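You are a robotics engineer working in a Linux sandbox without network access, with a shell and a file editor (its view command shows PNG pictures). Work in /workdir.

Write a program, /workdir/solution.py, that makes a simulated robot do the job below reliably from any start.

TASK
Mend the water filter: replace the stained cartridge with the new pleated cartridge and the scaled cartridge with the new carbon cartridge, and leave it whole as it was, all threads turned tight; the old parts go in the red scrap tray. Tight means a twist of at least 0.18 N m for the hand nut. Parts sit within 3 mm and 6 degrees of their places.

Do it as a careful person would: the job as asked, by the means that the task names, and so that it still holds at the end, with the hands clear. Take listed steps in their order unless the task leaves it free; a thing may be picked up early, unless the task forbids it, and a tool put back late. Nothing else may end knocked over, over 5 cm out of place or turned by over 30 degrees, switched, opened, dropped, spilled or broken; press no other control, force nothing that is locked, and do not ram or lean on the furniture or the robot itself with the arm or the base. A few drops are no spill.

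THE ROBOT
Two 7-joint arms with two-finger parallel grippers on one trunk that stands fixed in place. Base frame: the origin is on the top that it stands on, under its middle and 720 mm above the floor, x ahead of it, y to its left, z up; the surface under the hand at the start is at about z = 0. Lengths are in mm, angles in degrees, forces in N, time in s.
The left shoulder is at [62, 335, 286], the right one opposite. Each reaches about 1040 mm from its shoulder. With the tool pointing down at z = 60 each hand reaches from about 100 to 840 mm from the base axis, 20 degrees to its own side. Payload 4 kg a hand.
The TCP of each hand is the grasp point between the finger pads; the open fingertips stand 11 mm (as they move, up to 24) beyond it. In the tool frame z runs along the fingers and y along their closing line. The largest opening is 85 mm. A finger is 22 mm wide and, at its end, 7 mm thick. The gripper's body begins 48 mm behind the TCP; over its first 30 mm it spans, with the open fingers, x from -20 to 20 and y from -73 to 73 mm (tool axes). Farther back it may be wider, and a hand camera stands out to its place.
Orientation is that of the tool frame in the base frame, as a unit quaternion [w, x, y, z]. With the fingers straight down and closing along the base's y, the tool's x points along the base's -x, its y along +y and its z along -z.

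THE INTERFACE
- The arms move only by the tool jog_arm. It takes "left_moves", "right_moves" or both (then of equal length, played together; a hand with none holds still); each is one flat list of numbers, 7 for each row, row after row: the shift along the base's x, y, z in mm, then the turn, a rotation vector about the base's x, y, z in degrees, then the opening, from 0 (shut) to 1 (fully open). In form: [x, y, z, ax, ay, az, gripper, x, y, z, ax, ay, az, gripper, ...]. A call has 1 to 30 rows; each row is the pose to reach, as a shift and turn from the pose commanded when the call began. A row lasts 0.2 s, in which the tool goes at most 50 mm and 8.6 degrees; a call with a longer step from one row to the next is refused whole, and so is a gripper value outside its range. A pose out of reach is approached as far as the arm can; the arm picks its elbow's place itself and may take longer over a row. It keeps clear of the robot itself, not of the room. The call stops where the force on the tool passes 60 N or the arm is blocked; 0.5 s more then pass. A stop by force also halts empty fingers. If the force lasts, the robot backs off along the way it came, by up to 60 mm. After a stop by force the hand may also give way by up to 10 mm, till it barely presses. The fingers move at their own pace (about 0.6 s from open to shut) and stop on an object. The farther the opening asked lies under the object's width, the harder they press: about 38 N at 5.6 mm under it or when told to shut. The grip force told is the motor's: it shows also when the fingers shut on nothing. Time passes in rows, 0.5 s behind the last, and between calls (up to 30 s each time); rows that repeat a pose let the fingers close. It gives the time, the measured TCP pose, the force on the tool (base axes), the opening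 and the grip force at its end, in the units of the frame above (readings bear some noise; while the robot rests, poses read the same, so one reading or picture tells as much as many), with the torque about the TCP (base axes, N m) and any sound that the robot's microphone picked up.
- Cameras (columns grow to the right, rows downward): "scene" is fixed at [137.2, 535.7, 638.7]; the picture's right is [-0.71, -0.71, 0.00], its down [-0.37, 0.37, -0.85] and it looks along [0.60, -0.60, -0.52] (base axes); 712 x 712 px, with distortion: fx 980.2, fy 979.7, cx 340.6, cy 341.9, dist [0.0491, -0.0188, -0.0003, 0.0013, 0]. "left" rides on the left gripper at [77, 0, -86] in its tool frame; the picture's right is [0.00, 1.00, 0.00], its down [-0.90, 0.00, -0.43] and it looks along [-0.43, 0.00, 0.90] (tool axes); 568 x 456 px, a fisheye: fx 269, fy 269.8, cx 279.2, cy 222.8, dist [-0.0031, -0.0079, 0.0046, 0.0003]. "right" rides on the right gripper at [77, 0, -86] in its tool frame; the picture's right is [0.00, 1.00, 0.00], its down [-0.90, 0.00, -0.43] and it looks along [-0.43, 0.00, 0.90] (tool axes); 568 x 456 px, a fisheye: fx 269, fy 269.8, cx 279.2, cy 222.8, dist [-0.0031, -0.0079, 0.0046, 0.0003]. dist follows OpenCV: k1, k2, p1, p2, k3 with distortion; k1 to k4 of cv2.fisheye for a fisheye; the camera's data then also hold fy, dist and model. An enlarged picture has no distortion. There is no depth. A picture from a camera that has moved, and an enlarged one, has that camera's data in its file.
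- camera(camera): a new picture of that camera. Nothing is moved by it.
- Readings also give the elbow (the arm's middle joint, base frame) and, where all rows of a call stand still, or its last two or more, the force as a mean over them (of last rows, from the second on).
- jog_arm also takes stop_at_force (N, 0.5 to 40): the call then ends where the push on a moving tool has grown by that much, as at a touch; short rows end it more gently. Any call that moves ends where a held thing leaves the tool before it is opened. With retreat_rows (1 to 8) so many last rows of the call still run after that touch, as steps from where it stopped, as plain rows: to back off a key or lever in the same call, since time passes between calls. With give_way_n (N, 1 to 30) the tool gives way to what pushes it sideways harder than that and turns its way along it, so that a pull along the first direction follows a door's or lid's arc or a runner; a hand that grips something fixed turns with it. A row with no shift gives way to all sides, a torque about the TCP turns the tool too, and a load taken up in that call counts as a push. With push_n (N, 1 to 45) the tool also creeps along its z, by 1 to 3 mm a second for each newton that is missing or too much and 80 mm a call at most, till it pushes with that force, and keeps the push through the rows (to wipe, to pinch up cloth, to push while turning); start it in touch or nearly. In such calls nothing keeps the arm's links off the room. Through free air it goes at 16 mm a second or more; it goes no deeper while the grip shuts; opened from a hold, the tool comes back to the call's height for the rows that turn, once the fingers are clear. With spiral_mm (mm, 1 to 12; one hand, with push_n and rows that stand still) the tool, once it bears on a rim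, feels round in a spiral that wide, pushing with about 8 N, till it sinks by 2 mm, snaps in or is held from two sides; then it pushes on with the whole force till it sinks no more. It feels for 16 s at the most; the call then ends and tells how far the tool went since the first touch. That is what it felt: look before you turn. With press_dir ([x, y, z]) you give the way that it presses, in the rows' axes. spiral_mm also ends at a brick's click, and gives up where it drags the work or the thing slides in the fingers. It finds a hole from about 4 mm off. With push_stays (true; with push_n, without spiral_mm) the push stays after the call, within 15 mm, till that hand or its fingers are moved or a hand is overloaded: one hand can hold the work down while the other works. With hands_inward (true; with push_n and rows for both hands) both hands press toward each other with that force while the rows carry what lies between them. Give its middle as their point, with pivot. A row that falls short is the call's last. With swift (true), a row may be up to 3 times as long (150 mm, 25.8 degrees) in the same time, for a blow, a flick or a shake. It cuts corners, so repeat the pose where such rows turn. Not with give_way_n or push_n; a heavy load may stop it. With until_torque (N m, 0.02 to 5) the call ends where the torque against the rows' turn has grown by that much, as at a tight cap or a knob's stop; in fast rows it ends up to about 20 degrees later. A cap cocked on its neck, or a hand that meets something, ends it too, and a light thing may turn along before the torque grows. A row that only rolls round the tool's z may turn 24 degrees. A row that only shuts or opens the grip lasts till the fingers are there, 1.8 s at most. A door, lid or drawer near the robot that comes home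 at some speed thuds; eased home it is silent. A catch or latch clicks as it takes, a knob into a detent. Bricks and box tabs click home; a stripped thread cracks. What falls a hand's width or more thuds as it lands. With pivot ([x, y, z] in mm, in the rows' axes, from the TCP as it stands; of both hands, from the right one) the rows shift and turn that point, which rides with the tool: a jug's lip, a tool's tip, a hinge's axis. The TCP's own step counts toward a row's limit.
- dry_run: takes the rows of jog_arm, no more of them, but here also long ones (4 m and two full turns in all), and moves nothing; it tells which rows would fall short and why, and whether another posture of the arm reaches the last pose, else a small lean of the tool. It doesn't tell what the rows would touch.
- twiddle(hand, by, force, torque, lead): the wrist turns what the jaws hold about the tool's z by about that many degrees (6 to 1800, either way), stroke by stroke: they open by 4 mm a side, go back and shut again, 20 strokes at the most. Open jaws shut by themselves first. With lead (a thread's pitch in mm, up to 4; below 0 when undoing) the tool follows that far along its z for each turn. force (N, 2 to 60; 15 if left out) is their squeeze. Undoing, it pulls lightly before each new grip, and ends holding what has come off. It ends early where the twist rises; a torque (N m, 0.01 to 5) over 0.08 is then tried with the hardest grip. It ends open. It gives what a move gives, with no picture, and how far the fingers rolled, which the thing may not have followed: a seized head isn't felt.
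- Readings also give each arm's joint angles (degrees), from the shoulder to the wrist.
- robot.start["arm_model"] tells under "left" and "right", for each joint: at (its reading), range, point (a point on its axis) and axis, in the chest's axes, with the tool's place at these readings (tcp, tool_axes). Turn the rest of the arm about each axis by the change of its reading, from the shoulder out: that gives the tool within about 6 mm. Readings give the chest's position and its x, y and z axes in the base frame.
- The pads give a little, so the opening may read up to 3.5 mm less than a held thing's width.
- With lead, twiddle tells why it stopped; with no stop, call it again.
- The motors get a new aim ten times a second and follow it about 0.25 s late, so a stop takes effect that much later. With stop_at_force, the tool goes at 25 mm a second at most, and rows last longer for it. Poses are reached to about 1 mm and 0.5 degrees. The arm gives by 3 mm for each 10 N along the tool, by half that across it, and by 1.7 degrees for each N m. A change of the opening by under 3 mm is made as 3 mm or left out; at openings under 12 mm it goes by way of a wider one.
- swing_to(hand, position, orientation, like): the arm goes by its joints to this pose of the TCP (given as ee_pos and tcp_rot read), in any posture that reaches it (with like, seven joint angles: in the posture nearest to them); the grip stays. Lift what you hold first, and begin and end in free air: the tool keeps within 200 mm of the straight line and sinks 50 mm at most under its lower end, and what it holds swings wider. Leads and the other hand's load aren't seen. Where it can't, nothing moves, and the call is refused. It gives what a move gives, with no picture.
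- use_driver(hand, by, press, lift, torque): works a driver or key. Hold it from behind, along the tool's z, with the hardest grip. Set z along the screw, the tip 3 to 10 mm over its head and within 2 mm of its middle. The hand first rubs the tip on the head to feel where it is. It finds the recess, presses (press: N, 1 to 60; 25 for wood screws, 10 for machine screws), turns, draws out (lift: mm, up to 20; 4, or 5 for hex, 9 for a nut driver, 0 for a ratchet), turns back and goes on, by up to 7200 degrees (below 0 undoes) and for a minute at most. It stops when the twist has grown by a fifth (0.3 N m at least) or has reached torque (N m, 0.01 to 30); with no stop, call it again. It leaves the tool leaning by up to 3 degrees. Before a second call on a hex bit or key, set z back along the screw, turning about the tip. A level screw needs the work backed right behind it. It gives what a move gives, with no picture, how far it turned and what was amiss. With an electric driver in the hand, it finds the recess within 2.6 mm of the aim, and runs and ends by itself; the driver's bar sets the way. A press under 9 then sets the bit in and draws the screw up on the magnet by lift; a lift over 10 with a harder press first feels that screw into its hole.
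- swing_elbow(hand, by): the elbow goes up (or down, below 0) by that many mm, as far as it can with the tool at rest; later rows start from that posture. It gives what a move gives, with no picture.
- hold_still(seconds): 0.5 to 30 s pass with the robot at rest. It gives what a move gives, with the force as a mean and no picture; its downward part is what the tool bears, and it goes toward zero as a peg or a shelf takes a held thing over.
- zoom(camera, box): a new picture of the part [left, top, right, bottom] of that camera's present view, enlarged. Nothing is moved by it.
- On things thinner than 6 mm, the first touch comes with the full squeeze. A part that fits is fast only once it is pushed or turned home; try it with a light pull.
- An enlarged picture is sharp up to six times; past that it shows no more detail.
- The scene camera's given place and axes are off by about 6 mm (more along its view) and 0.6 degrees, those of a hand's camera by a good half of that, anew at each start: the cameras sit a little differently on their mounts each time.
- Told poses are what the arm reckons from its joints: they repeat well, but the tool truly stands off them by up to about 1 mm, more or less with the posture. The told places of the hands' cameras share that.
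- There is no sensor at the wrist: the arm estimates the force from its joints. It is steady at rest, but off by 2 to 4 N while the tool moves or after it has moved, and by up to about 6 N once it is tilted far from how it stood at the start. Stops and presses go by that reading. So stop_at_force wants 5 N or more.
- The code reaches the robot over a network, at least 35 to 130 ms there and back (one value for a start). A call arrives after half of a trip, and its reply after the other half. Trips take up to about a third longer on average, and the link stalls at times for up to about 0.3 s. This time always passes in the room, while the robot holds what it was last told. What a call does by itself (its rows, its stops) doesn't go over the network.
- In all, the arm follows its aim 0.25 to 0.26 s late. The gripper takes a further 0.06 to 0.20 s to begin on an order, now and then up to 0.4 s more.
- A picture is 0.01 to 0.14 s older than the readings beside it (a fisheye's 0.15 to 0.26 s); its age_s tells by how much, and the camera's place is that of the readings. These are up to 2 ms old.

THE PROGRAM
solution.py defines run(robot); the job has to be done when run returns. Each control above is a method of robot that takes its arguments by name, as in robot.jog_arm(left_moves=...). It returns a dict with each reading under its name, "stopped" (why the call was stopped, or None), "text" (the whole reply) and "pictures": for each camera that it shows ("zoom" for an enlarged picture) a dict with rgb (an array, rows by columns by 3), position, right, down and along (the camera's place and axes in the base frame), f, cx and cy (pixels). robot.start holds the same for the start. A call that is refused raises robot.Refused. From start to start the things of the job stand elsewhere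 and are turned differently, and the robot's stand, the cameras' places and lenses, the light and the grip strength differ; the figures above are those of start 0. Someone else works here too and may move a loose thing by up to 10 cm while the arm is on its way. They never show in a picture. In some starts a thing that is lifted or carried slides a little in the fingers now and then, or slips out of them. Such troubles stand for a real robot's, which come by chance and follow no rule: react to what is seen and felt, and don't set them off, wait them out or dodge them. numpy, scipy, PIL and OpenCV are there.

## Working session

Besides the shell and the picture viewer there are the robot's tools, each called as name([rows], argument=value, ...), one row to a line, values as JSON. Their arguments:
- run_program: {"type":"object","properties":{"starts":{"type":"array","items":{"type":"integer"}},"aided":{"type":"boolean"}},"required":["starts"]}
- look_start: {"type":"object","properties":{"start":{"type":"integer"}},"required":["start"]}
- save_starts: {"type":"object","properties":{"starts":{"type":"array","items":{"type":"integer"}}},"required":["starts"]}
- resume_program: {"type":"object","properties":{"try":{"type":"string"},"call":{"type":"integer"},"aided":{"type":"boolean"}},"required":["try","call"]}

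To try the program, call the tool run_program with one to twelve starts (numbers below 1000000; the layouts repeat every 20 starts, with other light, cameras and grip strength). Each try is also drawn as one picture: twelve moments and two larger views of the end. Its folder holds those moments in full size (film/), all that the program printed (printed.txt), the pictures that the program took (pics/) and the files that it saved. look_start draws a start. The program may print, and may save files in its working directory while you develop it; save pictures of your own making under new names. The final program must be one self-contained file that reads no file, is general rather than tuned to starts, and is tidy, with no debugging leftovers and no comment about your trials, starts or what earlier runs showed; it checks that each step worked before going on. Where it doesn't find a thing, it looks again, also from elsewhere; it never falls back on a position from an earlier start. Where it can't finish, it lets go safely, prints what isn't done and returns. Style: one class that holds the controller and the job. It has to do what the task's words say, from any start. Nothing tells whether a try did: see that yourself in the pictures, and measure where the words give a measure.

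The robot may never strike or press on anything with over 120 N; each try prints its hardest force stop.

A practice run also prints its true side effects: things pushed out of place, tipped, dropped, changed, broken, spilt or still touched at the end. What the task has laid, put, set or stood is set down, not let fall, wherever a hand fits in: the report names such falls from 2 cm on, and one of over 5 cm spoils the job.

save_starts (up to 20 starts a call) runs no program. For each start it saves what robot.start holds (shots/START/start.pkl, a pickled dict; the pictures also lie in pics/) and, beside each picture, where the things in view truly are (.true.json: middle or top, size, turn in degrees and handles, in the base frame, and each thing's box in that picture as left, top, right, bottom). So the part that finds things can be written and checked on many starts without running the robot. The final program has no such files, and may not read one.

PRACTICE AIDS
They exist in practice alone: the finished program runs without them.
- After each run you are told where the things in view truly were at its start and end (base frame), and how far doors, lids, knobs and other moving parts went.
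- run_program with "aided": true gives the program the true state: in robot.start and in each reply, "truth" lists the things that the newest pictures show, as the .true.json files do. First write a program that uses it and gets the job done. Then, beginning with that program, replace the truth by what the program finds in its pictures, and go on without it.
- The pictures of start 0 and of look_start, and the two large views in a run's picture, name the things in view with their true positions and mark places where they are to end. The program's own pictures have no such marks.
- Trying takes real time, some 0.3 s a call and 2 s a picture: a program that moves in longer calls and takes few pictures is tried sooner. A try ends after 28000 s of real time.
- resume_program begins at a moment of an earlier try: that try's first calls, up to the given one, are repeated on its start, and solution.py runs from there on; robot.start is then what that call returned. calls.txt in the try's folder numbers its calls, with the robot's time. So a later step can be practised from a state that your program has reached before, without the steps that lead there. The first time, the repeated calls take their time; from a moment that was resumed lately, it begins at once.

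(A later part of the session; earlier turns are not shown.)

View /workdir/tmp/m0.png

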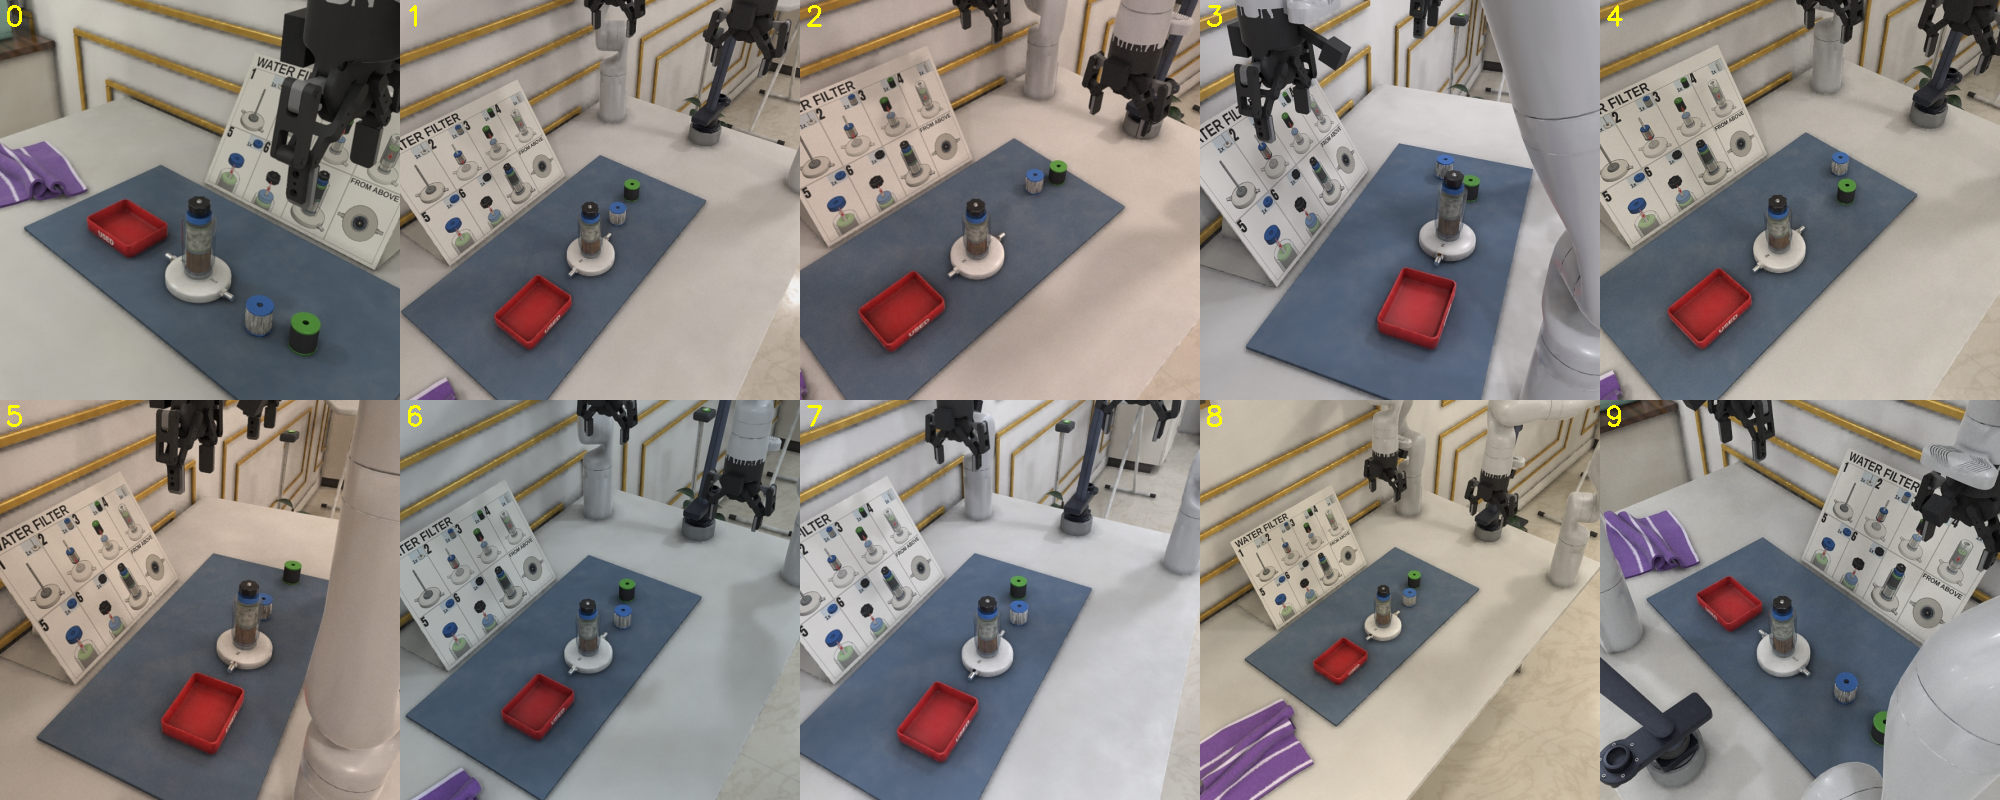

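View /workdir/tmp/m10.png

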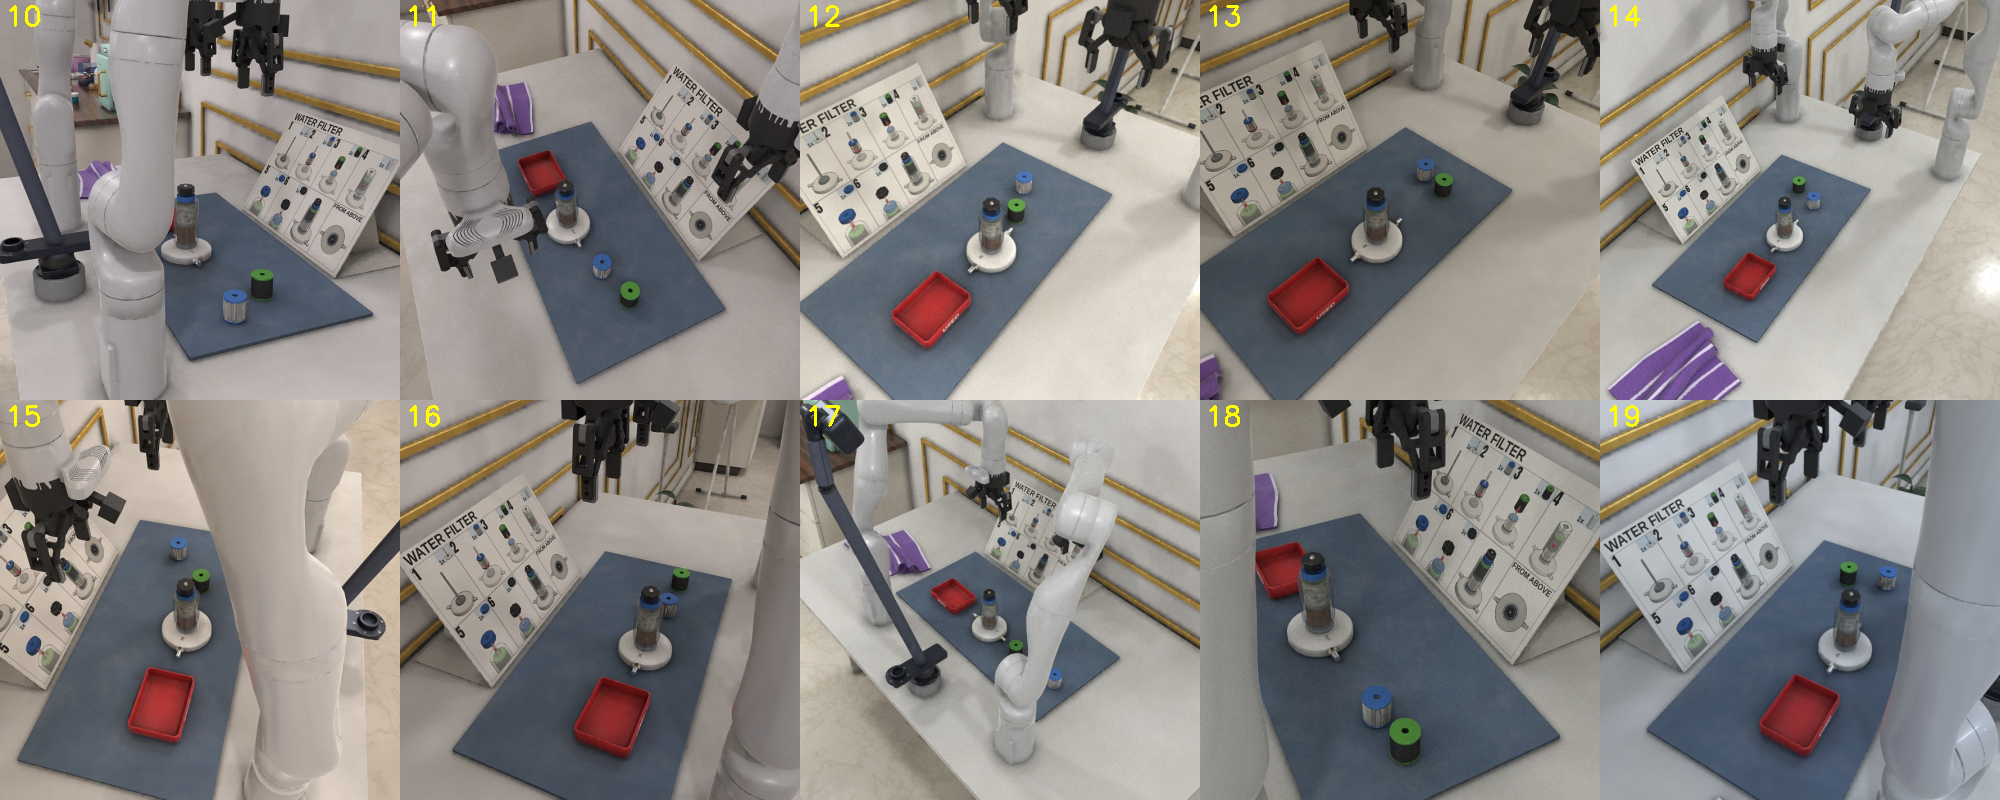

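```bash
cd /workdir; python3 -c "
import json,pickle
for i in range(20):
  T={}
  for c in ('scene','left','right'):
    for t in json.load(open(f'shots/{i}/pics/000_{c}.true.json'))['things']: T[t['name']]=t
  d=pickle.load(open(f'shots/{i}/start.pkl','rb'))
  print(i,d['left_ee_pos'],d['right_ee_pos'],d['scene']['position'] if 'scene' in d else d['pictures']['scene']['position'],d['chest position'])
  for n,t in T.items(): print('   ',n,t.get('centre',t.get('top')),t['size'],t['yaw'],t.get('foot_top_z'))
"
```

```text
0 [334.3, 172.7, 412.1] [354.5, -125.5, 399.8] [137.2 535.7 638.7] [-0.0, -0.1, 285.6]
    new pleated cartridge [500.0, 25.0, 32.0] [42.0, 42.0, 47.0] -177.0 [8.0, 55.0]
    new carbon cartridge [431.0, 6.0, 32.0] [42.0, 42.0, 47.0] 45.0 [8.0, 55.0]
    filter bowl [640.0, 15.0, 85.0] [56.0, 55.0, 109.0] -180.0 [30.0, 139.0]
    sealing collar [640.0, 15.0, 142.0] [40.0, 40.0, 15.0] 180.0 [135.0, 150.0]
    hand nut [640.0, 15.0, 160.0] [36.0, 36.0, 20.0] -180.0 [150.0, 169.0]
    stained cartridge [640.0, 15.0, 62.0] [42.0, 42.0, 47.0] -180.0 [38.0, 85.0]
    scaled cartridge [640.0, 15.0, 109.0] [42.0, 42.0, 47.0] -180.0 [85.0, 132.0]
    red scrap tray [830.0, 15.0, 12.0] [122.0, 92.0] -180.0 None
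1 [341.5, 158.0, 406.9] [350.4, -136.6, 425.8] [1122.1  387.9  738.4] [-0.1, 0.1, 285.9]
    new pleated cartridge [502.0, -4.0, 32.0] [42.0, 42.0, 47.0] -5.0 [8.0, 55.0]
    new carbon cartridge [402.0, -26.0, 32.0] [42.0, 42.0, 47.0] -124.0 [8.0, 55.0]
    filter bowl [640.0, 15.0, 85.0] [56.0, 55.0, 109.0] -180.0 [30.0, 139.0]
    sealing collar [640.0, 15.0, 142.0] [40.0, 40.0, 15.0] 180.0 [135.0, 150.0]
    hand nut [640.0, 15.0, 160.0] [36.0, 36.0, 20.0] -180.0 [150.0, 169.0]
    stained cartridge [640.0, 15.0, 62.0] [42.0, 42.0, 47.0] -180.0 [38.0, 85.0]
    scaled cartridge [640.0, 15.0, 109.0] [42.0, 42.0, 47.0] 180.0 [85.0, 132.0]
    red scrap tray [830.0, 15.0, 12.0] [122.0, 92.0] -180.0 None
2 [434.5, 149.1, 331.1] [405.4, -216.8, 349.9] [1017.5  445.8  772.8] [-0.2, 0.0, 285.7]
    new pleated cartridge [401.0, -42.0, 32.0] [42.0, 42.0, 47.0] 95.0 [8.0, 55.0]
    new carbon cartridge [337.0, -24.0, 32.0] [42.0, 42.0, 47.0] -149.0 [8.0, 55.0]
    filter bowl [640.0, 15.0, 85.0] [56.0, 55.0, 109.0] -180.0 [30.0, 139.0]
    sealing collar [640.0, 15.0, 142.0] [40.0, 40.0, 15.0] 180.0 [135.0, 150.0]
    hand nut [640.0, 15.0, 160.0] [36.0, 36.0, 20.0] -180.0 [150.0, 169.0]
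    stained cartridge [640.0, 15.0, 62.0] [42.0, 42.0, 47.0] -180.0 [38.0, 85.0]
    scaled cartridge [640.0, 15.0, 109.0] [42.0, 42.0, 47.0] 180.0 [85.0, 132.0]
    red scrap tray [830.0, 15.0, 12.0] [122.0, 92.0] -180.0 None
    water filter leaflet [640.0, -327.0, 133.0] [420.0, 193.0, 265.0] 180.0 [0.0, 265.0]
    water filter foot [640.0, 15.0, 90.0] [156.0, 112.0, 164.0] -180.0 [8.0, 172.0]
    blue work board [640.0, -35.0, 4.0] [700.0, 360.0, 8.0] -180.0 [0.0, 8.0]
3 [480.7, 252.2, 340.4] [420.2, -186.9, 359.1] [161.7 720.3 615.3] [0.1, -0.0, 285.7]
    new pleated cartridge [356.0, -196.0, 32.0] [42.0, 42.0, 47.0] 39.0 [8.0, 55.0]
    new carbon cartridge [280.0, -130.0, 32.0] [42.0, 42.0, 47.0] 63.0 [8.0, 55.0]
    filter bowl [285.0, 40.0, 85.0] [56.0, 55.0, 109.0] -90.0 [30.0, 139.0]
    sealing collar [285.0, 40.0, 142.0] [40.0, 40.0, 15.0] -90.0 [135.0, 150.0]
    hand nut [285.0, 40.0, 160.0] [36.0, 36.0, 20.0] -90.0 [150.0, 169.0]
    stained cartridge [285.0, 40.0, 62.0] [42.0, 42.0, 47.0] -90.0 [38.0, 85.0]
    scaled cartridge [285.0, 40.0, 109.0] [42.0, 42.0, 47.0] -90.0 [85.0, 132.0]
    red scrap tray [285.0, 230.0, 23.0] [130.0, 100.0, 30.0] -90.0 [8.0, 38.0]
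    water filter leaflet [635.0, 56.0, 133.0] [420.0, 193.0, 265.0] -90.0 [0.0, 265.0]
    blue work board [335.0, 40.0, 4.0] [700.0, 360.0, 8.0] -90.0 [0.0, 8.0]
    water filter foot [285.0, 40.0, 90.0] [156.0, 112.0, 164.0] -90.0 [8.0, 172.0]
4 [342.0, 156.4, 392.0] [360.4, -105.5, 366.0] [1034.4  414.7  779.3] [0.2, -0.0, 285.9]
    new pleated cartridge [354.0, -46.0, 32.0] [42.0, 42.0, 47.0] 103.0 [8.0, 55.0]
    new carbon cartridge [420.0, 25.0, 32.0] [42.0, 42.0, 47.0] 177.0 [8.0, 55.0]
    filter bowl [640.0, 15.0, 85.0] [56.0, 55.0, 109.0] 180.0 [30.0, 139.0]
    sealing collar [640.0, 15.0, 142.0] [40.0, 40.0, 15.0] 180.0 [135.0, 150.0]
    hand nut [640.0, 15.0, 160.0] [36.0, 36.0, 20.0] -180.0 [150.0, 169.0]
    stained cartridge [640.0, 15.0, 62.0] [42.0, 42.0, 47.0] -180.0 [38.0, 85.0]
    scaled cartridge [640.0, 15.0, 109.0] [42.0, 42.0, 47.0] -180.0 [85.0, 132.0]
    red scrap tray [830.0, 15.0, 12.0] [122.0, 92.0] -180.0 None
5 [340.0, 161.4, 406.7] [347.2, -144.7, 401.1] [ 72.  686.5 611.7] [-0.1, -0.1, 285.8]
    new pleated cartridge [293.0, -90.0, 32.0] [42.0, 42.0, 47.0] -37.0 [8.0, 55.0]
    new carbon cartridge [276.0, -264.0, 32.0] [42.0, 42.0, 47.0] -117.0 [8.0, 55.0]
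    filter bowl [285.0, 40.0, 85.0] [56.0, 55.0, 109.0] -90.0 [30.0, 139.0]
    sealing collar [285.0, 40.0, 142.0] [40.0, 40.0, 15.0] -90.0 [135.0, 150.0]
    hand nut [285.0, 40.0, 160.0] [36.0, 36.0, 20.0] -90.0 [150.0, 169.0]
    stained cartridge [285.0, 40.0, 62.0] [42.0, 42.0, 47.0] -90.0 [38.0, 85.0]
    scaled cartridge [285.0, 40.0, 109.0] [42.0, 42.0, 47.0] -90.0 [85.0, 132.0]
    red scrap tray [285.0, 230.0, 23.0] [130.0, 100.0, 30.0] -90.0 [8.0, 38.0]
    water filter foot [285.0, 40.0, 90.0] [156.0, 112.0, 164.0] -90.0 [8.0, 172.0]
    blue work board [335.0, 40.0, 4.0] [700.0, 360.0, 8.0] -90.0 [0.0, 8.0]
    water filter leaflet [635.0, 60.0, 133.0] [420.0, 193.0, 265.0] -89.0 [0.0, 265.0]
6 [400.5, 226.0, 325.3] [357.6, -116.1, 418.5] [1392.2  518.2  928.2] [-0.0, -0.0, 285.7]
    new pleated cartridge [500.0, 25.0, 32.0] [42.0, 42.0, 47.0] -177.0 [8.0, 55.0]
    new carbon cartridge [403.0, -20.0, 32.0] [42.0, 42.0, 47.0] 164.0 [8.0, 55.0]
    filter bowl [640.0, 15.0, 85.0] [56.0, 55.0, 109.0] -180.0 [30.0, 139.0]
    sealing collar [640.0, 15.0, 142.0] [40.0, 40.0, 15.0] 180.0 [135.0, 150.0]
    hand nut [640.0, 15.0, 160.0] [36.0, 36.0, 20.0] -180.0 [150.0, 169.0]
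    stained cartridge [640.0, 15.0, 62.0] [42.0, 42.0, 47.0] -180.0 [38.0, 85.0]
    scaled cartridge [640.0, 15.0, 109.0] [42.0, 42.0, 47.0] -180.0 [85.0, 132.0]
    red scrap tray [830.0, 15.0, 12.0] [122.0, 92.0] -180.0 None
    water filter foot [640.0, 15.0, 90.0] [156.0, 112.0, 164.0] -180.0 [8.0, 172.0]
7 [337.6, 165.8, 431.2] [425.7, -173.3, 338.9] [1205.4  322.8  703.9] [0.1, -0.1, 285.8]
    new pleated cartridge [500.0, 25.0, 32.0] [42.0, 42.0, 47.0] -177.0 [8.0, 55.0]
    new carbon cartridge [411.0, -17.0, 32.0] [42.0, 42.0, 47.0] 11.0 [8.0, 55.0]
    filter bowl [640.0, 15.0, 85.0] [56.0, 55.0, 109.0] -180.0 [30.0, 139.0]
    sealing collar [640.0, 15.0, 142.0] [40.0, 40.0, 15.0] 180.0 [135.0, 150.0]
    hand nut [640.0, 15.0, 160.0] [36.0, 36.0, 20.0] -180.0 [150.0, 169.0]
    stained cartridge [640.0, 15.0, 62.0] [42.0, 42.0, 47.0] -180.0 [38.0, 85.0]
    scaled cartridge [640.0, 15.0, 109.0] [42.0, 42.0, 47.0] -180.0 [85.0, 132.0]
    red scrap tray [830.0, 15.0, 12.0] [122.0, 92.0] -180.0 None
    water filter leaflet [640.0, -327.0, 133.0] [420.0, 193.0, 265.0] 180.0 [0.0, 265.0]
    blue work board [640.0, -35.0, 4.0] [700.0, 360.0, 8.0] -180.0 [0.0, 8.0]
    water filter foot [640.0, 15.0, 90.0] [156.0, 112.0, 164.0] -180.0 [8.0, 172.0]
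8 [415.5, 196.5, 377.6] [435.2, -148.3, 326.4] [1559.1  762.3 1211.1] [0.0, -0.1, 285.8]
    new pleated cartridge [499.0, 9.0, 32.0] [42.0, 42.0, 47.0] 162.0 [8.0, 55.0]
    new carbon cartridge [419.0, -33.0, 32.0] [42.0, 42.0, 47.0] 22.0 [8.0, 55.0]
    filter bowl [640.0, 15.0, 85.0] [56.0, 55.0, 109.0] -180.0 [30.0, 139.0]
    sealing collar [640.0, 15.0, 142.0] [40.0, 40.0, 15.0] 180.0 [135.0, 150.0]
    hand nut [640.0, 15.0, 160.0] [36.0, 36.0, 20.0] -180.0 [150.0, 169.0]
    stained cartridge [640.0, 15.0, 62.0] [42.0, 42.0, 47.0] -180.0 [38.0, 85.0]
    scaled cartridge [640.0, 15.0, 109.0] [42.0, 42.0, 47.0] 180.0 [85.0, 132.0]
    red scrap tray [830.0, 15.0, 12.0] [122.0, 92.0] -180.0 None
    water filter leaflet [640.0, -327.0, 133.0] [420.0, 193.0, 265.0] 180.0 [0.0, 265.0]
    blue work board [640.0, -35.0, 4.0] [700.0, 360.0, 8.0] -180.0 [0.0, 8.0]
    water filter foot [640.0, 15.0, 90.0] [156.0, 112.0, 164.0] -180.0 [8.0, 172.0]
9 [327.1, 184.8, 412.9] [419.4, -188.7, 360.8] [-101.8 -414.9  766.3] [-0.1, 0.0, 285.8]
    new pleated cartridge [309.0, -113.0, 32.0] [42.0, 42.0, 47.0] -47.0 [8.0, 55.0]
    new carbon cartridge [298.0, -216.0, 32.0] [42.0, 42.0, 47.0] 161.0 [8.0, 55.0]
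    filter bowl [285.0, 40.0, 85.0] [56.0, 55.0, 109.0] -90.0 [30.0, 139.0]
    sealing collar [285.0, 40.0, 142.0] [40.0, 40.0, 15.0] -90.0 [135.0, 150.0]
    hand nut [285.0, 40.0, 160.0] [36.0, 36.0, 20.0] -90.0 [150.0, 169.0]
    stained cartridge [285.0, 40.0, 62.0] [42.0, 42.0, 47.0] -90.0 [38.0, 85.0]
    scaled cartridge [285.0, 40.0, 109.0] [42.0, 42.0, 47.0] -90.0 [85.0, 132.0]
    red scrap tray [285.0, 230.0, 23.0] [130.0, 100.0, 30.0] -90.0 [8.0, 38.0]
    water filter leaflet [627.0, 40.0, 133.0] [420.0, 193.0, 265.0] -90.0 [0.0, 265.0]
    water filter foot [285.0, 40.0, 90.0] [156.0, 112.0, 164.0] -90.0 [8.0, 172.0]
    blue work board [335.0, 40.0, 4.0] [700.0, 360.0, 8.0] -90.0 [0.0, 8.0]
10 [350.4, 136.8, 403.7] [356.4, -120.8, 402.2] [ -116.2 -1015.    562. ] [0.1, 0.0, 285.7]
    new pleated cartridge [271.0, -235.0, 32.0] [42.0, 42.0, 47.0] 83.0 [8.0, 55.0]
    new carbon cartridge [354.0, -183.0, 32.0] [42.0, 42.0, 47.0] 105.0 [8.0, 55.0]
    filter bowl [285.0, 40.0, 85.0] [56.0, 55.0, 109.0] -90.0 [30.0, 139.0]
    sealing collar [285.0, 40.0, 142.0] [40.0, 40.0, 15.0] -90.0 [135.0, 150.0]
    hand nut [285.0, 40.0, 160.0] [36.0, 36.0, 20.0] -90.0 [150.0, 169.0]
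    stained cartridge [285.0, 40.0, 62.0] [42.0, 42.0, 47.0] -90.0 [38.0, 85.0]
    scaled cartridge [285.0, 40.0, 109.0] [42.0, 42.0, 47.0] -90.0 [85.0, 132.0]
    red scrap tray [285.0, 230.0, 23.0] [130.0, 100.0, 30.0] -90.0 [8.0, 38.0]
    water filter foot [285.0, 40.0, 90.0] [156.0, 112.0, 164.0] -90.0 [8.0, 172.0]
    blue work board [335.0, 40.0, 4.0] [700.0, 360.0, 8.0] -90.0 [0.0, 8.0]
    water filter leaflet [627.0, 40.0, 133.0] [420.0, 193.0, 265.0] -90.0 [0.0, 265.0]
11 [412.2, 203.9, 342.7] [336.8, -168.2, 402.9] [ 97.  207.1 836.3] [0.0, 0.0, 285.8]
    new pleated cartridge [486.0, -6.0, 32.0] [42.0, 42.0, 47.0] -99.0 [8.0, 55.0]
    new carbon cartridge [398.0, -30.0, 32.0] [42.0, 42.0, 47.0] 57.0 [8.0, 55.0]
    filter bowl [640.0, 15.0, 85.0] [56.0, 55.0, 109.0] -180.0 [30.0, 139.0]
    sealing collar [640.0, 15.0, 142.0] [40.0, 40.0, 15.0] 180.0 [135.0, 150.0]
    hand nut [640.0, 15.0, 160.0] [36.0, 36.0, 20.0] -180.0 [150.0, 169.0]
    stained cartridge [640.0, 15.0, 62.0] [42.0, 42.0, 47.0] -180.0 [38.0, 85.0]
    scaled cartridge [640.0, 15.0, 109.0] [42.0, 42.0, 47.0] 180.0 [85.0, 132.0]
    red scrap tray [830.0, 15.0, 12.0] [122.0, 92.0] -180.0 None
    water filter foot [640.0, 15.0, 90.0] [156.0, 112.0, 164.0] -180.0 [8.0, 172.0]
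12 [350.9, 136.1, 413.2] [351.8, -132.8, 432.2] [998.5 372.3 767.1] [0.0, 0.1, 285.9]
    new pleated cartridge [324.0, -47.0, 32.0] [42.0, 42.0, 47.0] -64.0 [8.0, 55.0]
    new carbon cartridge [418.0, -4.0, 32.0] [42.0, 42.0, 47.0] -147.0 [8.0, 55.0]
    filter bowl [540.0, 15.0, 85.0] [56.0, 55.0, 109.0] -180.0 [30.0, 139.0]
    sealing collar [540.0, 15.0, 142.0] [40.0, 40.0, 15.0] 180.0 [135.0, 150.0]
    hand nut [540.0, 15.0, 160.0] [36.0, 36.0, 20.0] -180.0 [150.0, 169.0]
    stained cartridge [540.0, 15.0, 62.0] [42.0, 42.0, 47.0] -180.0 [38.0, 85.0]
    scaled cartridge [540.0, 15.0, 109.0] [42.0, 42.0, 47.0] 180.0 [85.0, 132.0]
    red scrap tray [730.0, 15.0, 12.0] [122.0, 92.0] -180.0 None
    water filter leaflet [547.0, -333.0, 133.0] [420.0, 193.0, 265.0] 179.0 [0.0, 265.0]
13 [336.0, 169.1, 390.3] [416.9, -194.3, 327.3] [1028.3  425.6  776.4] [-0.1, 0.2, 285.7]
    new pleated cartridge [410.0, -41.0, 32.0] [42.0, 42.0, 47.0] 74.0 [8.0, 55.0]
    new carbon cartridge [420.0, 25.0, 32.0] [42.0, 42.0, 47.0] 177.0 [8.0, 55.0]
    filter bowl [640.0, 15.0, 85.0] [56.0, 55.0, 109.0] 180.0 [30.0, 139.0]
    sealing collar [640.0, 15.0, 142.0] [40.0, 40.0, 15.0] 180.0 [135.0, 150.0]
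    hand nut [640.0, 15.0, 160.0] [36.0, 36.0, 20.0] -180.0 [150.0, 169.0]
    stained cartridge [640.0, 15.0, 62.0] [42.0, 42.0, 47.0] -180.0 [38.0, 85.0]
    scaled cartridge [640.0, 15.0, 109.0] [42.0, 42.0, 47.0] -180.0 [85.0, 132.0]
    red scrap tray [830.0, 15.0, 12.0] [122.0, 92.0] -180.0 None
    water filter leaflet [640.0, -327.0, 133.0] [420.0, 193.0, 265.0] 180.0 [0.0, 265.0]
    blue work board [640.0, -35.0, 4.0] [700.0, 360.0, 8.0] -180.0 [0.0, 8.0]
    water filter foot [640.0, 15.0, 90.0] [156.0, 112.0, 164.0] -180.0 [8.0, 172.0]
14 [425.4, 174.7, 353.1] [418.8, -191.2, 363.7] [1628.5  625.1 1266.1] [0.0, -0.1, 285.6]
    new pleated cartridge [469.0, 20.0, 32.0] [42.0, 42.0, 47.0] -41.0 [8.0, 55.0]
    new carbon cartridge [428.0, -60.0, 32.0] [42.0, 42.0, 47.0] -82.0 [8.0, 55.0]
    filter bowl [640.0, 15.0, 85.0] [56.0, 55.0, 109.0] -180.0 [30.0, 139.0]
    sealing collar [640.0, 15.0, 142.0] [40.0, 40.0, 15.0] 180.0 [135.0, 150.0]
    hand nut [640.0, 15.0, 160.0] [36.0, 36.0, 20.0] -180.0 [150.0, 169.0]
    stained cartridge [640.0, 15.0, 62.0] [42.0, 42.0, 47.0] -180.0 [38.0, 85.0]
    scaled cartridge [640.0, 15.0, 109.0] [42.0, 42.0, 47.0] 180.0 [85.0, 132.0]
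    red scrap tray [830.0, 15.0, 12.0] [122.0, 92.0] -180.0 None
    water filter leaflet [610.0, -333.0, 133.0] [420.0, 193.0, 265.0] 179.0 [0.0, 265.0]
    water filter foot [640.0, 15.0, 90.0] [156.0, 112.0, 164.0] -180.0 [8.0, 172.0]
15 [420.7, 185.2, 358.2] [364.3, -93.9, 373.6] [138.8 573.  787. ] [0.0, 0.2, 285.7]
    new pleated cartridge [367.0, -192.0, 32.0] [42.0, 42.0, 47.0] -170.0 [8.0, 55.0]
    new carbon cartridge [284.0, -96.0, 32.0] [42.0, 42.0, 47.0] -123.0 [8.0, 55.0]
    filter bowl [285.0, 40.0, 85.0] [56.0, 55.0, 109.0] -90.0 [30.0, 139.0]
    sealing collar [285.0, 40.0, 142.0] [40.0, 40.0, 15.0] -90.0 [135.0, 150.0]
    hand nut [285.0, 40.0, 160.0] [36.0, 36.0, 20.0] -90.0 [150.0, 169.0]
    stained cartridge [285.0, 40.0, 62.0] [42.0, 42.0, 47.0] -90.0 [38.0, 85.0]
    scaled cartridge [285.0, 40.0, 109.0] [42.0, 42.0, 47.0] -90.0 [85.0, 132.0]
    red scrap tray [285.0, 230.0, 23.0] [130.0, 100.0, 30.0] -90.0 [8.0, 38.0]
    water filter leaflet [627.0, 40.0, 133.0] [420.0, 193.0, 265.0] -90.0 [0.0, 265.0]
    water filter foot [285.0, 40.0, 90.0] [156.0, 112.0, 164.0] -90.0 [8.0, 172.0]
    blue work board [335.0, 40.0, 4.0] [700.0, 360.0, 8.0] -90.0 [0.0, 8.0]
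16 [349.0, 139.5, 413.7] [356.8, -118.7, 411.3] [129.4 686.  648.3] [-0.1, 0.0, 285.8]
    new pleated cartridge [275.0, -100.0, 32.0] [42.0, 42.0, 47.0] -87.0 [8.0, 55.0]
    new carbon cartridge [273.0, -216.0, 32.0] [42.0, 42.0, 47.0] 176.0 [8.0, 55.0]
    filter bowl [285.0, 40.0, 85.0] [56.0, 55.0, 109.0] -90.0 [30.0, 139.0]
    sealing collar [285.0, 40.0, 142.0] [40.0, 40.0, 15.0] -90.0 [135.0, 150.0]
    hand nut [285.0, 40.0, 160.0] [36.0, 36.0, 20.0] -90.0 [150.0, 169.0]
    stained cartridge [285.0, 40.0, 62.0] [42.0, 42.0, 47.0] -90.0 [38.0, 85.0]
    scaled cartridge [285.0, 40.0, 109.0] [42.0, 42.0, 47.0] -90.0 [85.0, 132.0]
    red scrap tray [285.0, 230.0, 23.0] [130.0, 100.0, 30.0] -90.0 [8.0, 38.0]
    water filter foot [285.0, 40.0, 90.0] [156.0, 112.0, 164.0] -90.0 [8.0, 172.0]
    blue work board [335.0, 40.0, 4.0] [700.0, 360.0, 8.0] -90.0 [0.0, 8.0]
    water filter leaflet [627.0, 40.0, 133.0] [420.0, 193.0, 265.0] -90.0 [0.0, 265.0]
17 [421.6, 183.0, 332.8] [430.9, -160.5, 349.0] [-521.4 -907.8 1292.1] [0.2, -0.2, 285.9]
    new pleated cartridge [282.0, -253.0, 32.0] [42.0, 42.0, 47.0] 152.0 [8.0, 55.0]
    new carbon cartridge [275.0, -96.0, 32.0] [42.0, 42.0, 47.0] -121.0 [8.0, 55.0]
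    filter bowl [285.0, 40.0, 85.0] [56.0, 55.0, 109.0] -90.0 [30.0, 139.0]
    sealing collar [285.0, 40.0, 142.0] [40.0, 40.0, 15.0] -90.0 [135.0, 150.0]
    hand nut [285.0, 40.0, 160.0] [36.0, 36.0, 20.0] -90.0 [150.0, 169.0]
    stained cartridge [285.0, 40.0, 62.0] [42.0, 42.0, 47.0] -90.0 [38.0, 85.0]
    scaled cartridge [285.0, 40.0, 109.0] [42.0, 42.0, 47.0] -90.0 [85.0, 132.0]
    red scrap tray [285.0, 230.0, 23.0] [130.0, 100.0, 30.0] -90.0 [8.0, 38.0]
    water filter leaflet [636.0, 158.0, 133.0] [420.0, 193.0, 265.0] -89.0 [0.0, 265.0]
    water filter foot [285.0, 40.0, 90.0] [156.0, 112.0, 164.0] -90.0 [8.0, 172.0]
    blue work board [335.0, 40.0, 4.0] [700.0, 360.0, 8.0] -90.0 [0.0, 8.0]
18 [335.4, 169.3, 405.7] [358.2, -116.2, 364.1] [  81.1 -634.   654. ] [-0.0, -0.0, 286.0]
    new pleated cartridge [295.0, -166.0, 32.0] [42.0, 42.0, 47.0] -30.0 [8.0, 55.0]
    new carbon cartridge [304.0, -236.0, 32.0] [42.0, 42.0, 47.0] -143.0 [8.0, 55.0]
    filter bowl [285.0, 40.0, 85.0] [56.0, 55.0, 109.0] -90.0 [30.0, 139.0]
    sealing collar [285.0, 40.0, 142.0] [40.0, 40.0, 15.0] -90.0 [135.0, 150.0]
    hand nut [285.0, 40.0, 160.0] [36.0, 36.0, 20.0] -90.0 [150.0, 169.0]
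    stained cartridge [285.0, 40.0, 62.0] [42.0, 42.0, 47.0] -90.0 [38.0, 85.0]
    scaled cartridge [285.0, 40.0, 109.0] [42.0, 42.0, 47.0] -90.0 [85.0, 132.0]
    red scrap tray [285.0, 230.0, 23.0] [130.0, 100.0, 30.0] -90.0 [8.0, 38.0]
    water filter foot [285.0, 40.0, 90.0] [156.0, 112.0, 164.0] -90.0 [8.0, 172.0]
    blue work board [335.0, 40.0, 4.0] [700.0, 360.0, 8.0] -90.0 [0.0, 8.0]
    water filter leaflet [632.0, 47.0, 133.0] [420.0, 193.0, 265.0] -89.0 [0.0, 265.0]
19 [346.9, 144.8, 428.7] [351.4, -133.8, 406.0] [ 68.7 625.  714. ] [-0.1, 0.1, 285.8]
    new pleated cartridge [288.0, -205.0, 32.0] [42.0, 42.0, 47.0] -179.0 [8.0, 55.0]
    new carbon cartridge [378.0, -174.0, 32.0] [42.0, 42.0, 47.0] 118.0 [8.0, 55.0]
    filter bowl [285.0, 40.0, 85.0] [56.0, 55.0, 109.0] -90.0 [30.0, 139.0]
    sealing collar [285.0, 40.0, 142.0] [40.0, 40.0, 15.0] -90.0 [135.0, 150.0]
    hand nut [285.0, 40.0, 160.0] [36.0, 36.0, 20.0] -90.0 [150.0, 169.0]
    stained cartridge [285.0, 40.0, 62.0] [42.0, 42.0, 47.0] -90.0 [38.0, 85.0]
    scaled cartridge [285.0, 40.0, 109.0] [42.0, 42.0, 47.0] -90.0 [85.0, 132.0]
    red scrap tray [285.0, 230.0, 23.0] [130.0, 100.0, 30.0] -90.0 [8.0, 38.0]
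    water filter foot [285.0, 40.0, 90.0] [156.0, 112.0, 164.0] -90.0 [8.0, 172.0]
    blue work board [335.0, 40.0, 4.0] [700.0, 360.0, 8.0] -90.0 [0.0, 8.0]
```

```bash
cd /workdir; cat > solution.py <<'E'
import numpy as np
def run(robot):
    print(robot.start.keys())
    T={t['name']:t for t in robot.start['truth']} if isinstance(robot.start['truth'],list) else robot.start['truth']
    print(T)
    for box in ([350,80,712,440],[360,80,540,260],[500,110,700,310],[360,200,540,380],[500,250,700,450],[230,320,420,510],[280,335,370,425],[280,400,370,490],[400,470,540,610]):
        r=robot.zoom(camera='scene',box=box)
    print(r.keys(), r['text'])
    print({k:(v if k!='rgb' else v.shape) for k,v in r['pictures']['zoom'].items()})
E
```

```text
(no output)
```

run_program(starts=[9], aided=true)

```text
start 9: the program ran to its end; ended at 1 s after 9 calls; force stops 0; side effects: none; picture: runs/002_start9/film.png
truly, at the start (base frame, mm): new pleated cartridge middle [309.0, -113.0, 32.0], turned -47.0 degrees; new carbon cartridge middle [298.0, -216.0, 32.0], turned 161.0 degrees; filter bowl middle [285.0, 40.0, 85.0], turned -90.0 degrees; sealing collar middle [285.0, 40.0, 142.0], turned -90.0 degrees; hand nut middle [285.0, 40.0, 160.0], turned -90.0 degrees; stained cartridge middle [285.0, 40.0, 62.0], turned -90.0 degrees; scaled cartridge middle [285.0, 40.0, 109.0], turned -90.0 degrees; red scrap tray top [285.0, 230.0, 12.0], turned -90.0 degrees; red scrap tray middle [285.0, 230.0, 23.0], turned -90.0 degrees; water filter leaflet middle [627.0, 40.0, 133.0], turned -90.0 degrees; water filter foot middle [285.0, 40.0, 90.0], turned -90.0 degrees; blue work board middle [335.0, 40.0, 4.0], turned -90.0 degrees
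truly, at the end (base frame, mm): new pleated cartridge middle [309.0, -113.0, 32.0], turned -47.0 degrees; new carbon cartridge middle [298.0, -216.0, 32.0], turned 161.0 degrees; filter bowl middle [285.0, 40.0, 85.0], turned -90.0 degrees; sealing collar middle [285.0, 40.0, 142.0], turned -90.0 degrees; hand nut middle [285.0, 40.0, 160.0], turned -90.0 degrees; stained cartridge middle [285.0, 40.0, 62.0], turned -90.0 degrees; scaled cartridge middle [285.0, 40.0, 109.0], turned -90.0 degrees; red scrap tray top [285.0, 230.0, 12.0], turned -90.0 degrees; red scrap tray middle [285.0, 230.0, 23.0], turned -90.0 degrees; water filter leaflet middle [627.0, 40.0, 133.0], turned -90.0 degrees; water filter foot middle [285.0, 40.0, 90.0], turned -90.0 degrees; blue work board middle [335.0, 40.0, 4.0], turned -90.0 degrees
', 'left_moment', 'left_opening', 'left_grasp_force', 'left_joint angles', 'left_elbow', 'right_ee_pos', 'right_tcp_rot', 'right_ft_force', 'right_moment', 'right_opening', 'right_grasp_force', 'right_joint angles', 'right_elbow', 'chest position', 'chest axes', 'truth', 'pictures', 'arm_model'])
{'new pleated cartridge': {'name': 'new pleated cartridge', 'centre': [309.0, -113.0, 32.0], 'size': [42.0, 42.0, 47.0], 'yaw': -47.0, 'tilt': 0, 'foot_top_z': [8.0, 55.0]}, 'new carbon cartridge': {'name': 'new carbon cartridge', 'centre': [298.0, -216.0, 32.0], 'size': [42.0, 42.0, 47.0], 'yaw': 161.0, 'tilt': 0, 'foot_top_z': [8.0, 55.0]}, 'filter bowl': {'name': 'filter bowl', 'centre': [285.0, 40.0, 85.0], 'size': [56.0, 55.0, 109.0], 'yaw': -90.0, 'tilt': 0, 'foot_top_z': [30.0, 139.0]}, 'sealing collar': {'name': 'sealing collar', 'centre': [285.0, 40.0, 142.0], 'size': [40.0, 40.0, 15.0], 'yaw': -90.0, 'tilt': 0, 'foot_top_z': [135.0, 150.0]}, 'hand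 nut': {'name': 'hand nut', 'centre': [285.0, 40.0, 160.0], 'size': [36.0, 36.0, 20.0], 'yaw': -90.0, 'tilt': 0, 'foot_top_z': [150.0, 169.0]}, 'stained cartridge': {'name': 'stained cartridge', 'centre': [285.0, 40.0, 62.0], 'size': [42.0, 42.0, 47.0], 'yaw': -90.0, 'tilt': 0, 'foot_top_z': [38.0, 85.0]}, 'scaled cartridge': {'name': 'scaled cartridge', 'centre': [285.0, 40.0, 109.0], 'size': [42.0, 42.0, 47.0], 'yaw': -90.0, 'tilt': 0, 'foot_top_z': [85.0, 132.0]}, 'red scrap tray': {'name': 'red scrap tray', 'centre': [285.0, 230.0, 23.0], 'size': [130.0, 100.0, 30.0], 'yaw': -90.0, 'tilt': 0, 'foot_top_z': [8.0, 38.0]}, 'water filter leaflet': {'name': 'water filter leaflet', 'centre': [627.0, 40.0, 133.0], 'size': [420.0, 193.0, 265.0], 'yaw': -90.0, 'tilt': 0, 'foot_top_z': [0.0, 265.0]}, 'water filter foot': {'name': 'water filter foot', 'centre': [285.0, 40.0, 90.0], 'size': [156.0, 112.0, 164.0], 'yaw': -90.0, 'tilt': 0, 'foot_top_z': [8.0, 172.0]}, 'blue work board': {'name': 'blue work board', 'centre': [335.0, 40.0, 4.0], 'size': [700.0, 360.0, 8.0], 'yaw': -90.0, 'tilt': 0, 'foot_top_z': [0.0, 8.0]}}
dict_keys(['stopped', 'text', '5.11 times; it has an f, cx and cy of its own', 'truth', 'pictures']) 5.11 times; it has an f, cx and cy of its own
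{'position': array([-101.8, -414.9,  766.3]), 'right': array([ 0.7411, -0.6714,  0.    ]), 'down': array([-0.4643, -0.5126, -0.7223]), 'along': array([ 0.4849,  0.5353, -0.6916]), 'f': 4103.3, 'cx': -301.5, 'cy': -651.5, 'age_s': 0.125, 'rgb': (712, 712, 3)}
```

```bash
cd /workdir; ls -R runs | head -60; cat runs/002_start9/calls.txt
```

```text
runs:
002_start9

runs/002_start9:
calls.txt
film
film.png
pics
printed.txt
solution.py

runs/002_start9/film:
00_0s.png
01_0s.png
02_0s.png
03_0s.png
04_0s.png
05_0s.png
06_1s.png
07_1s.png
08_1s.png
09_1s.png
10_1s.png
11_1s.png

runs/002_start9/pics:
000_left.json
000_left.png
000_right.json
000_right.png
000_scene.json
000_scene.png
001_zoom.json
001_zoom.png
002_zoom.json
002_zoom.png
003_zoom.json
003_zoom.png
004_zoom.json
004_zoom.png
005_zoom.json
005_zoom.png
006_zoom.json
006_zoom.png
007_zoom.json
007_zoom.png
008_zoom.json
008_zoom.png
009_zoom.json
009_zoom.png
1 0.1 s zoom
2 0.3 s zoom
3 0.4 s zoom
4 0.5 s zoom
5 0.7 s zoom
6 0.8 s zoom
7 1.0 s zoom
8 1.1 s zoom
9 1.3 s zoom
```

View /workdir/runs/002_start9/pics/001_zoom.png

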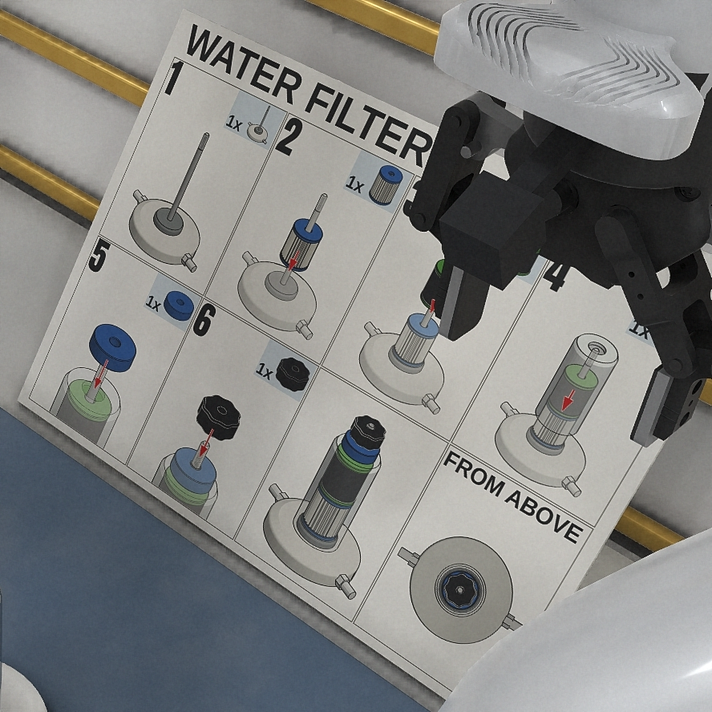

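View /workdir/runs/002_start9/pics/006_zoom.png

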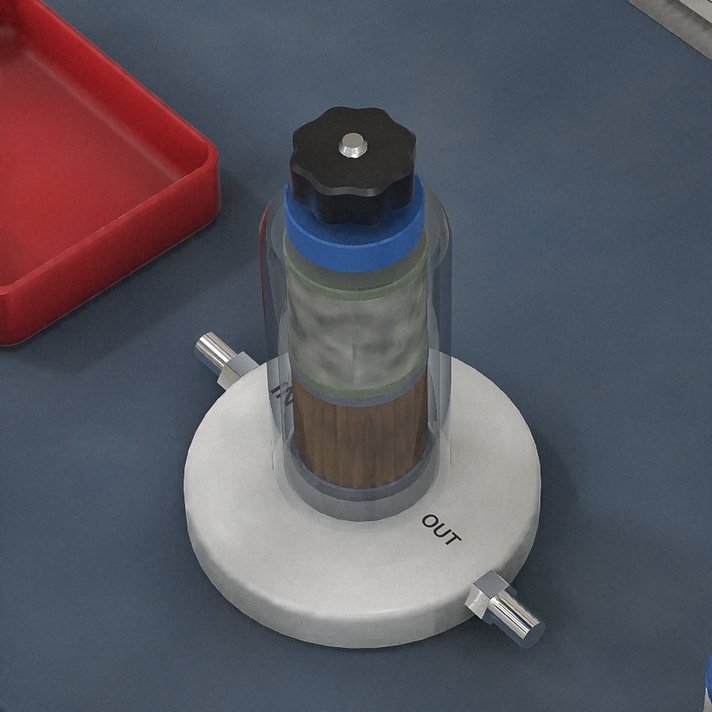

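```bash
cd /workdir/runs/002_start9/pics; python3 -c "
import cv2,numpy as np
I=[cv2.imread(f'00{i}_zoom.png') for i in (7,8,9)]
cv2.imwrite('/workdir/tmp/a.png',np.hstack(I))"
```

```text
(no output)
```

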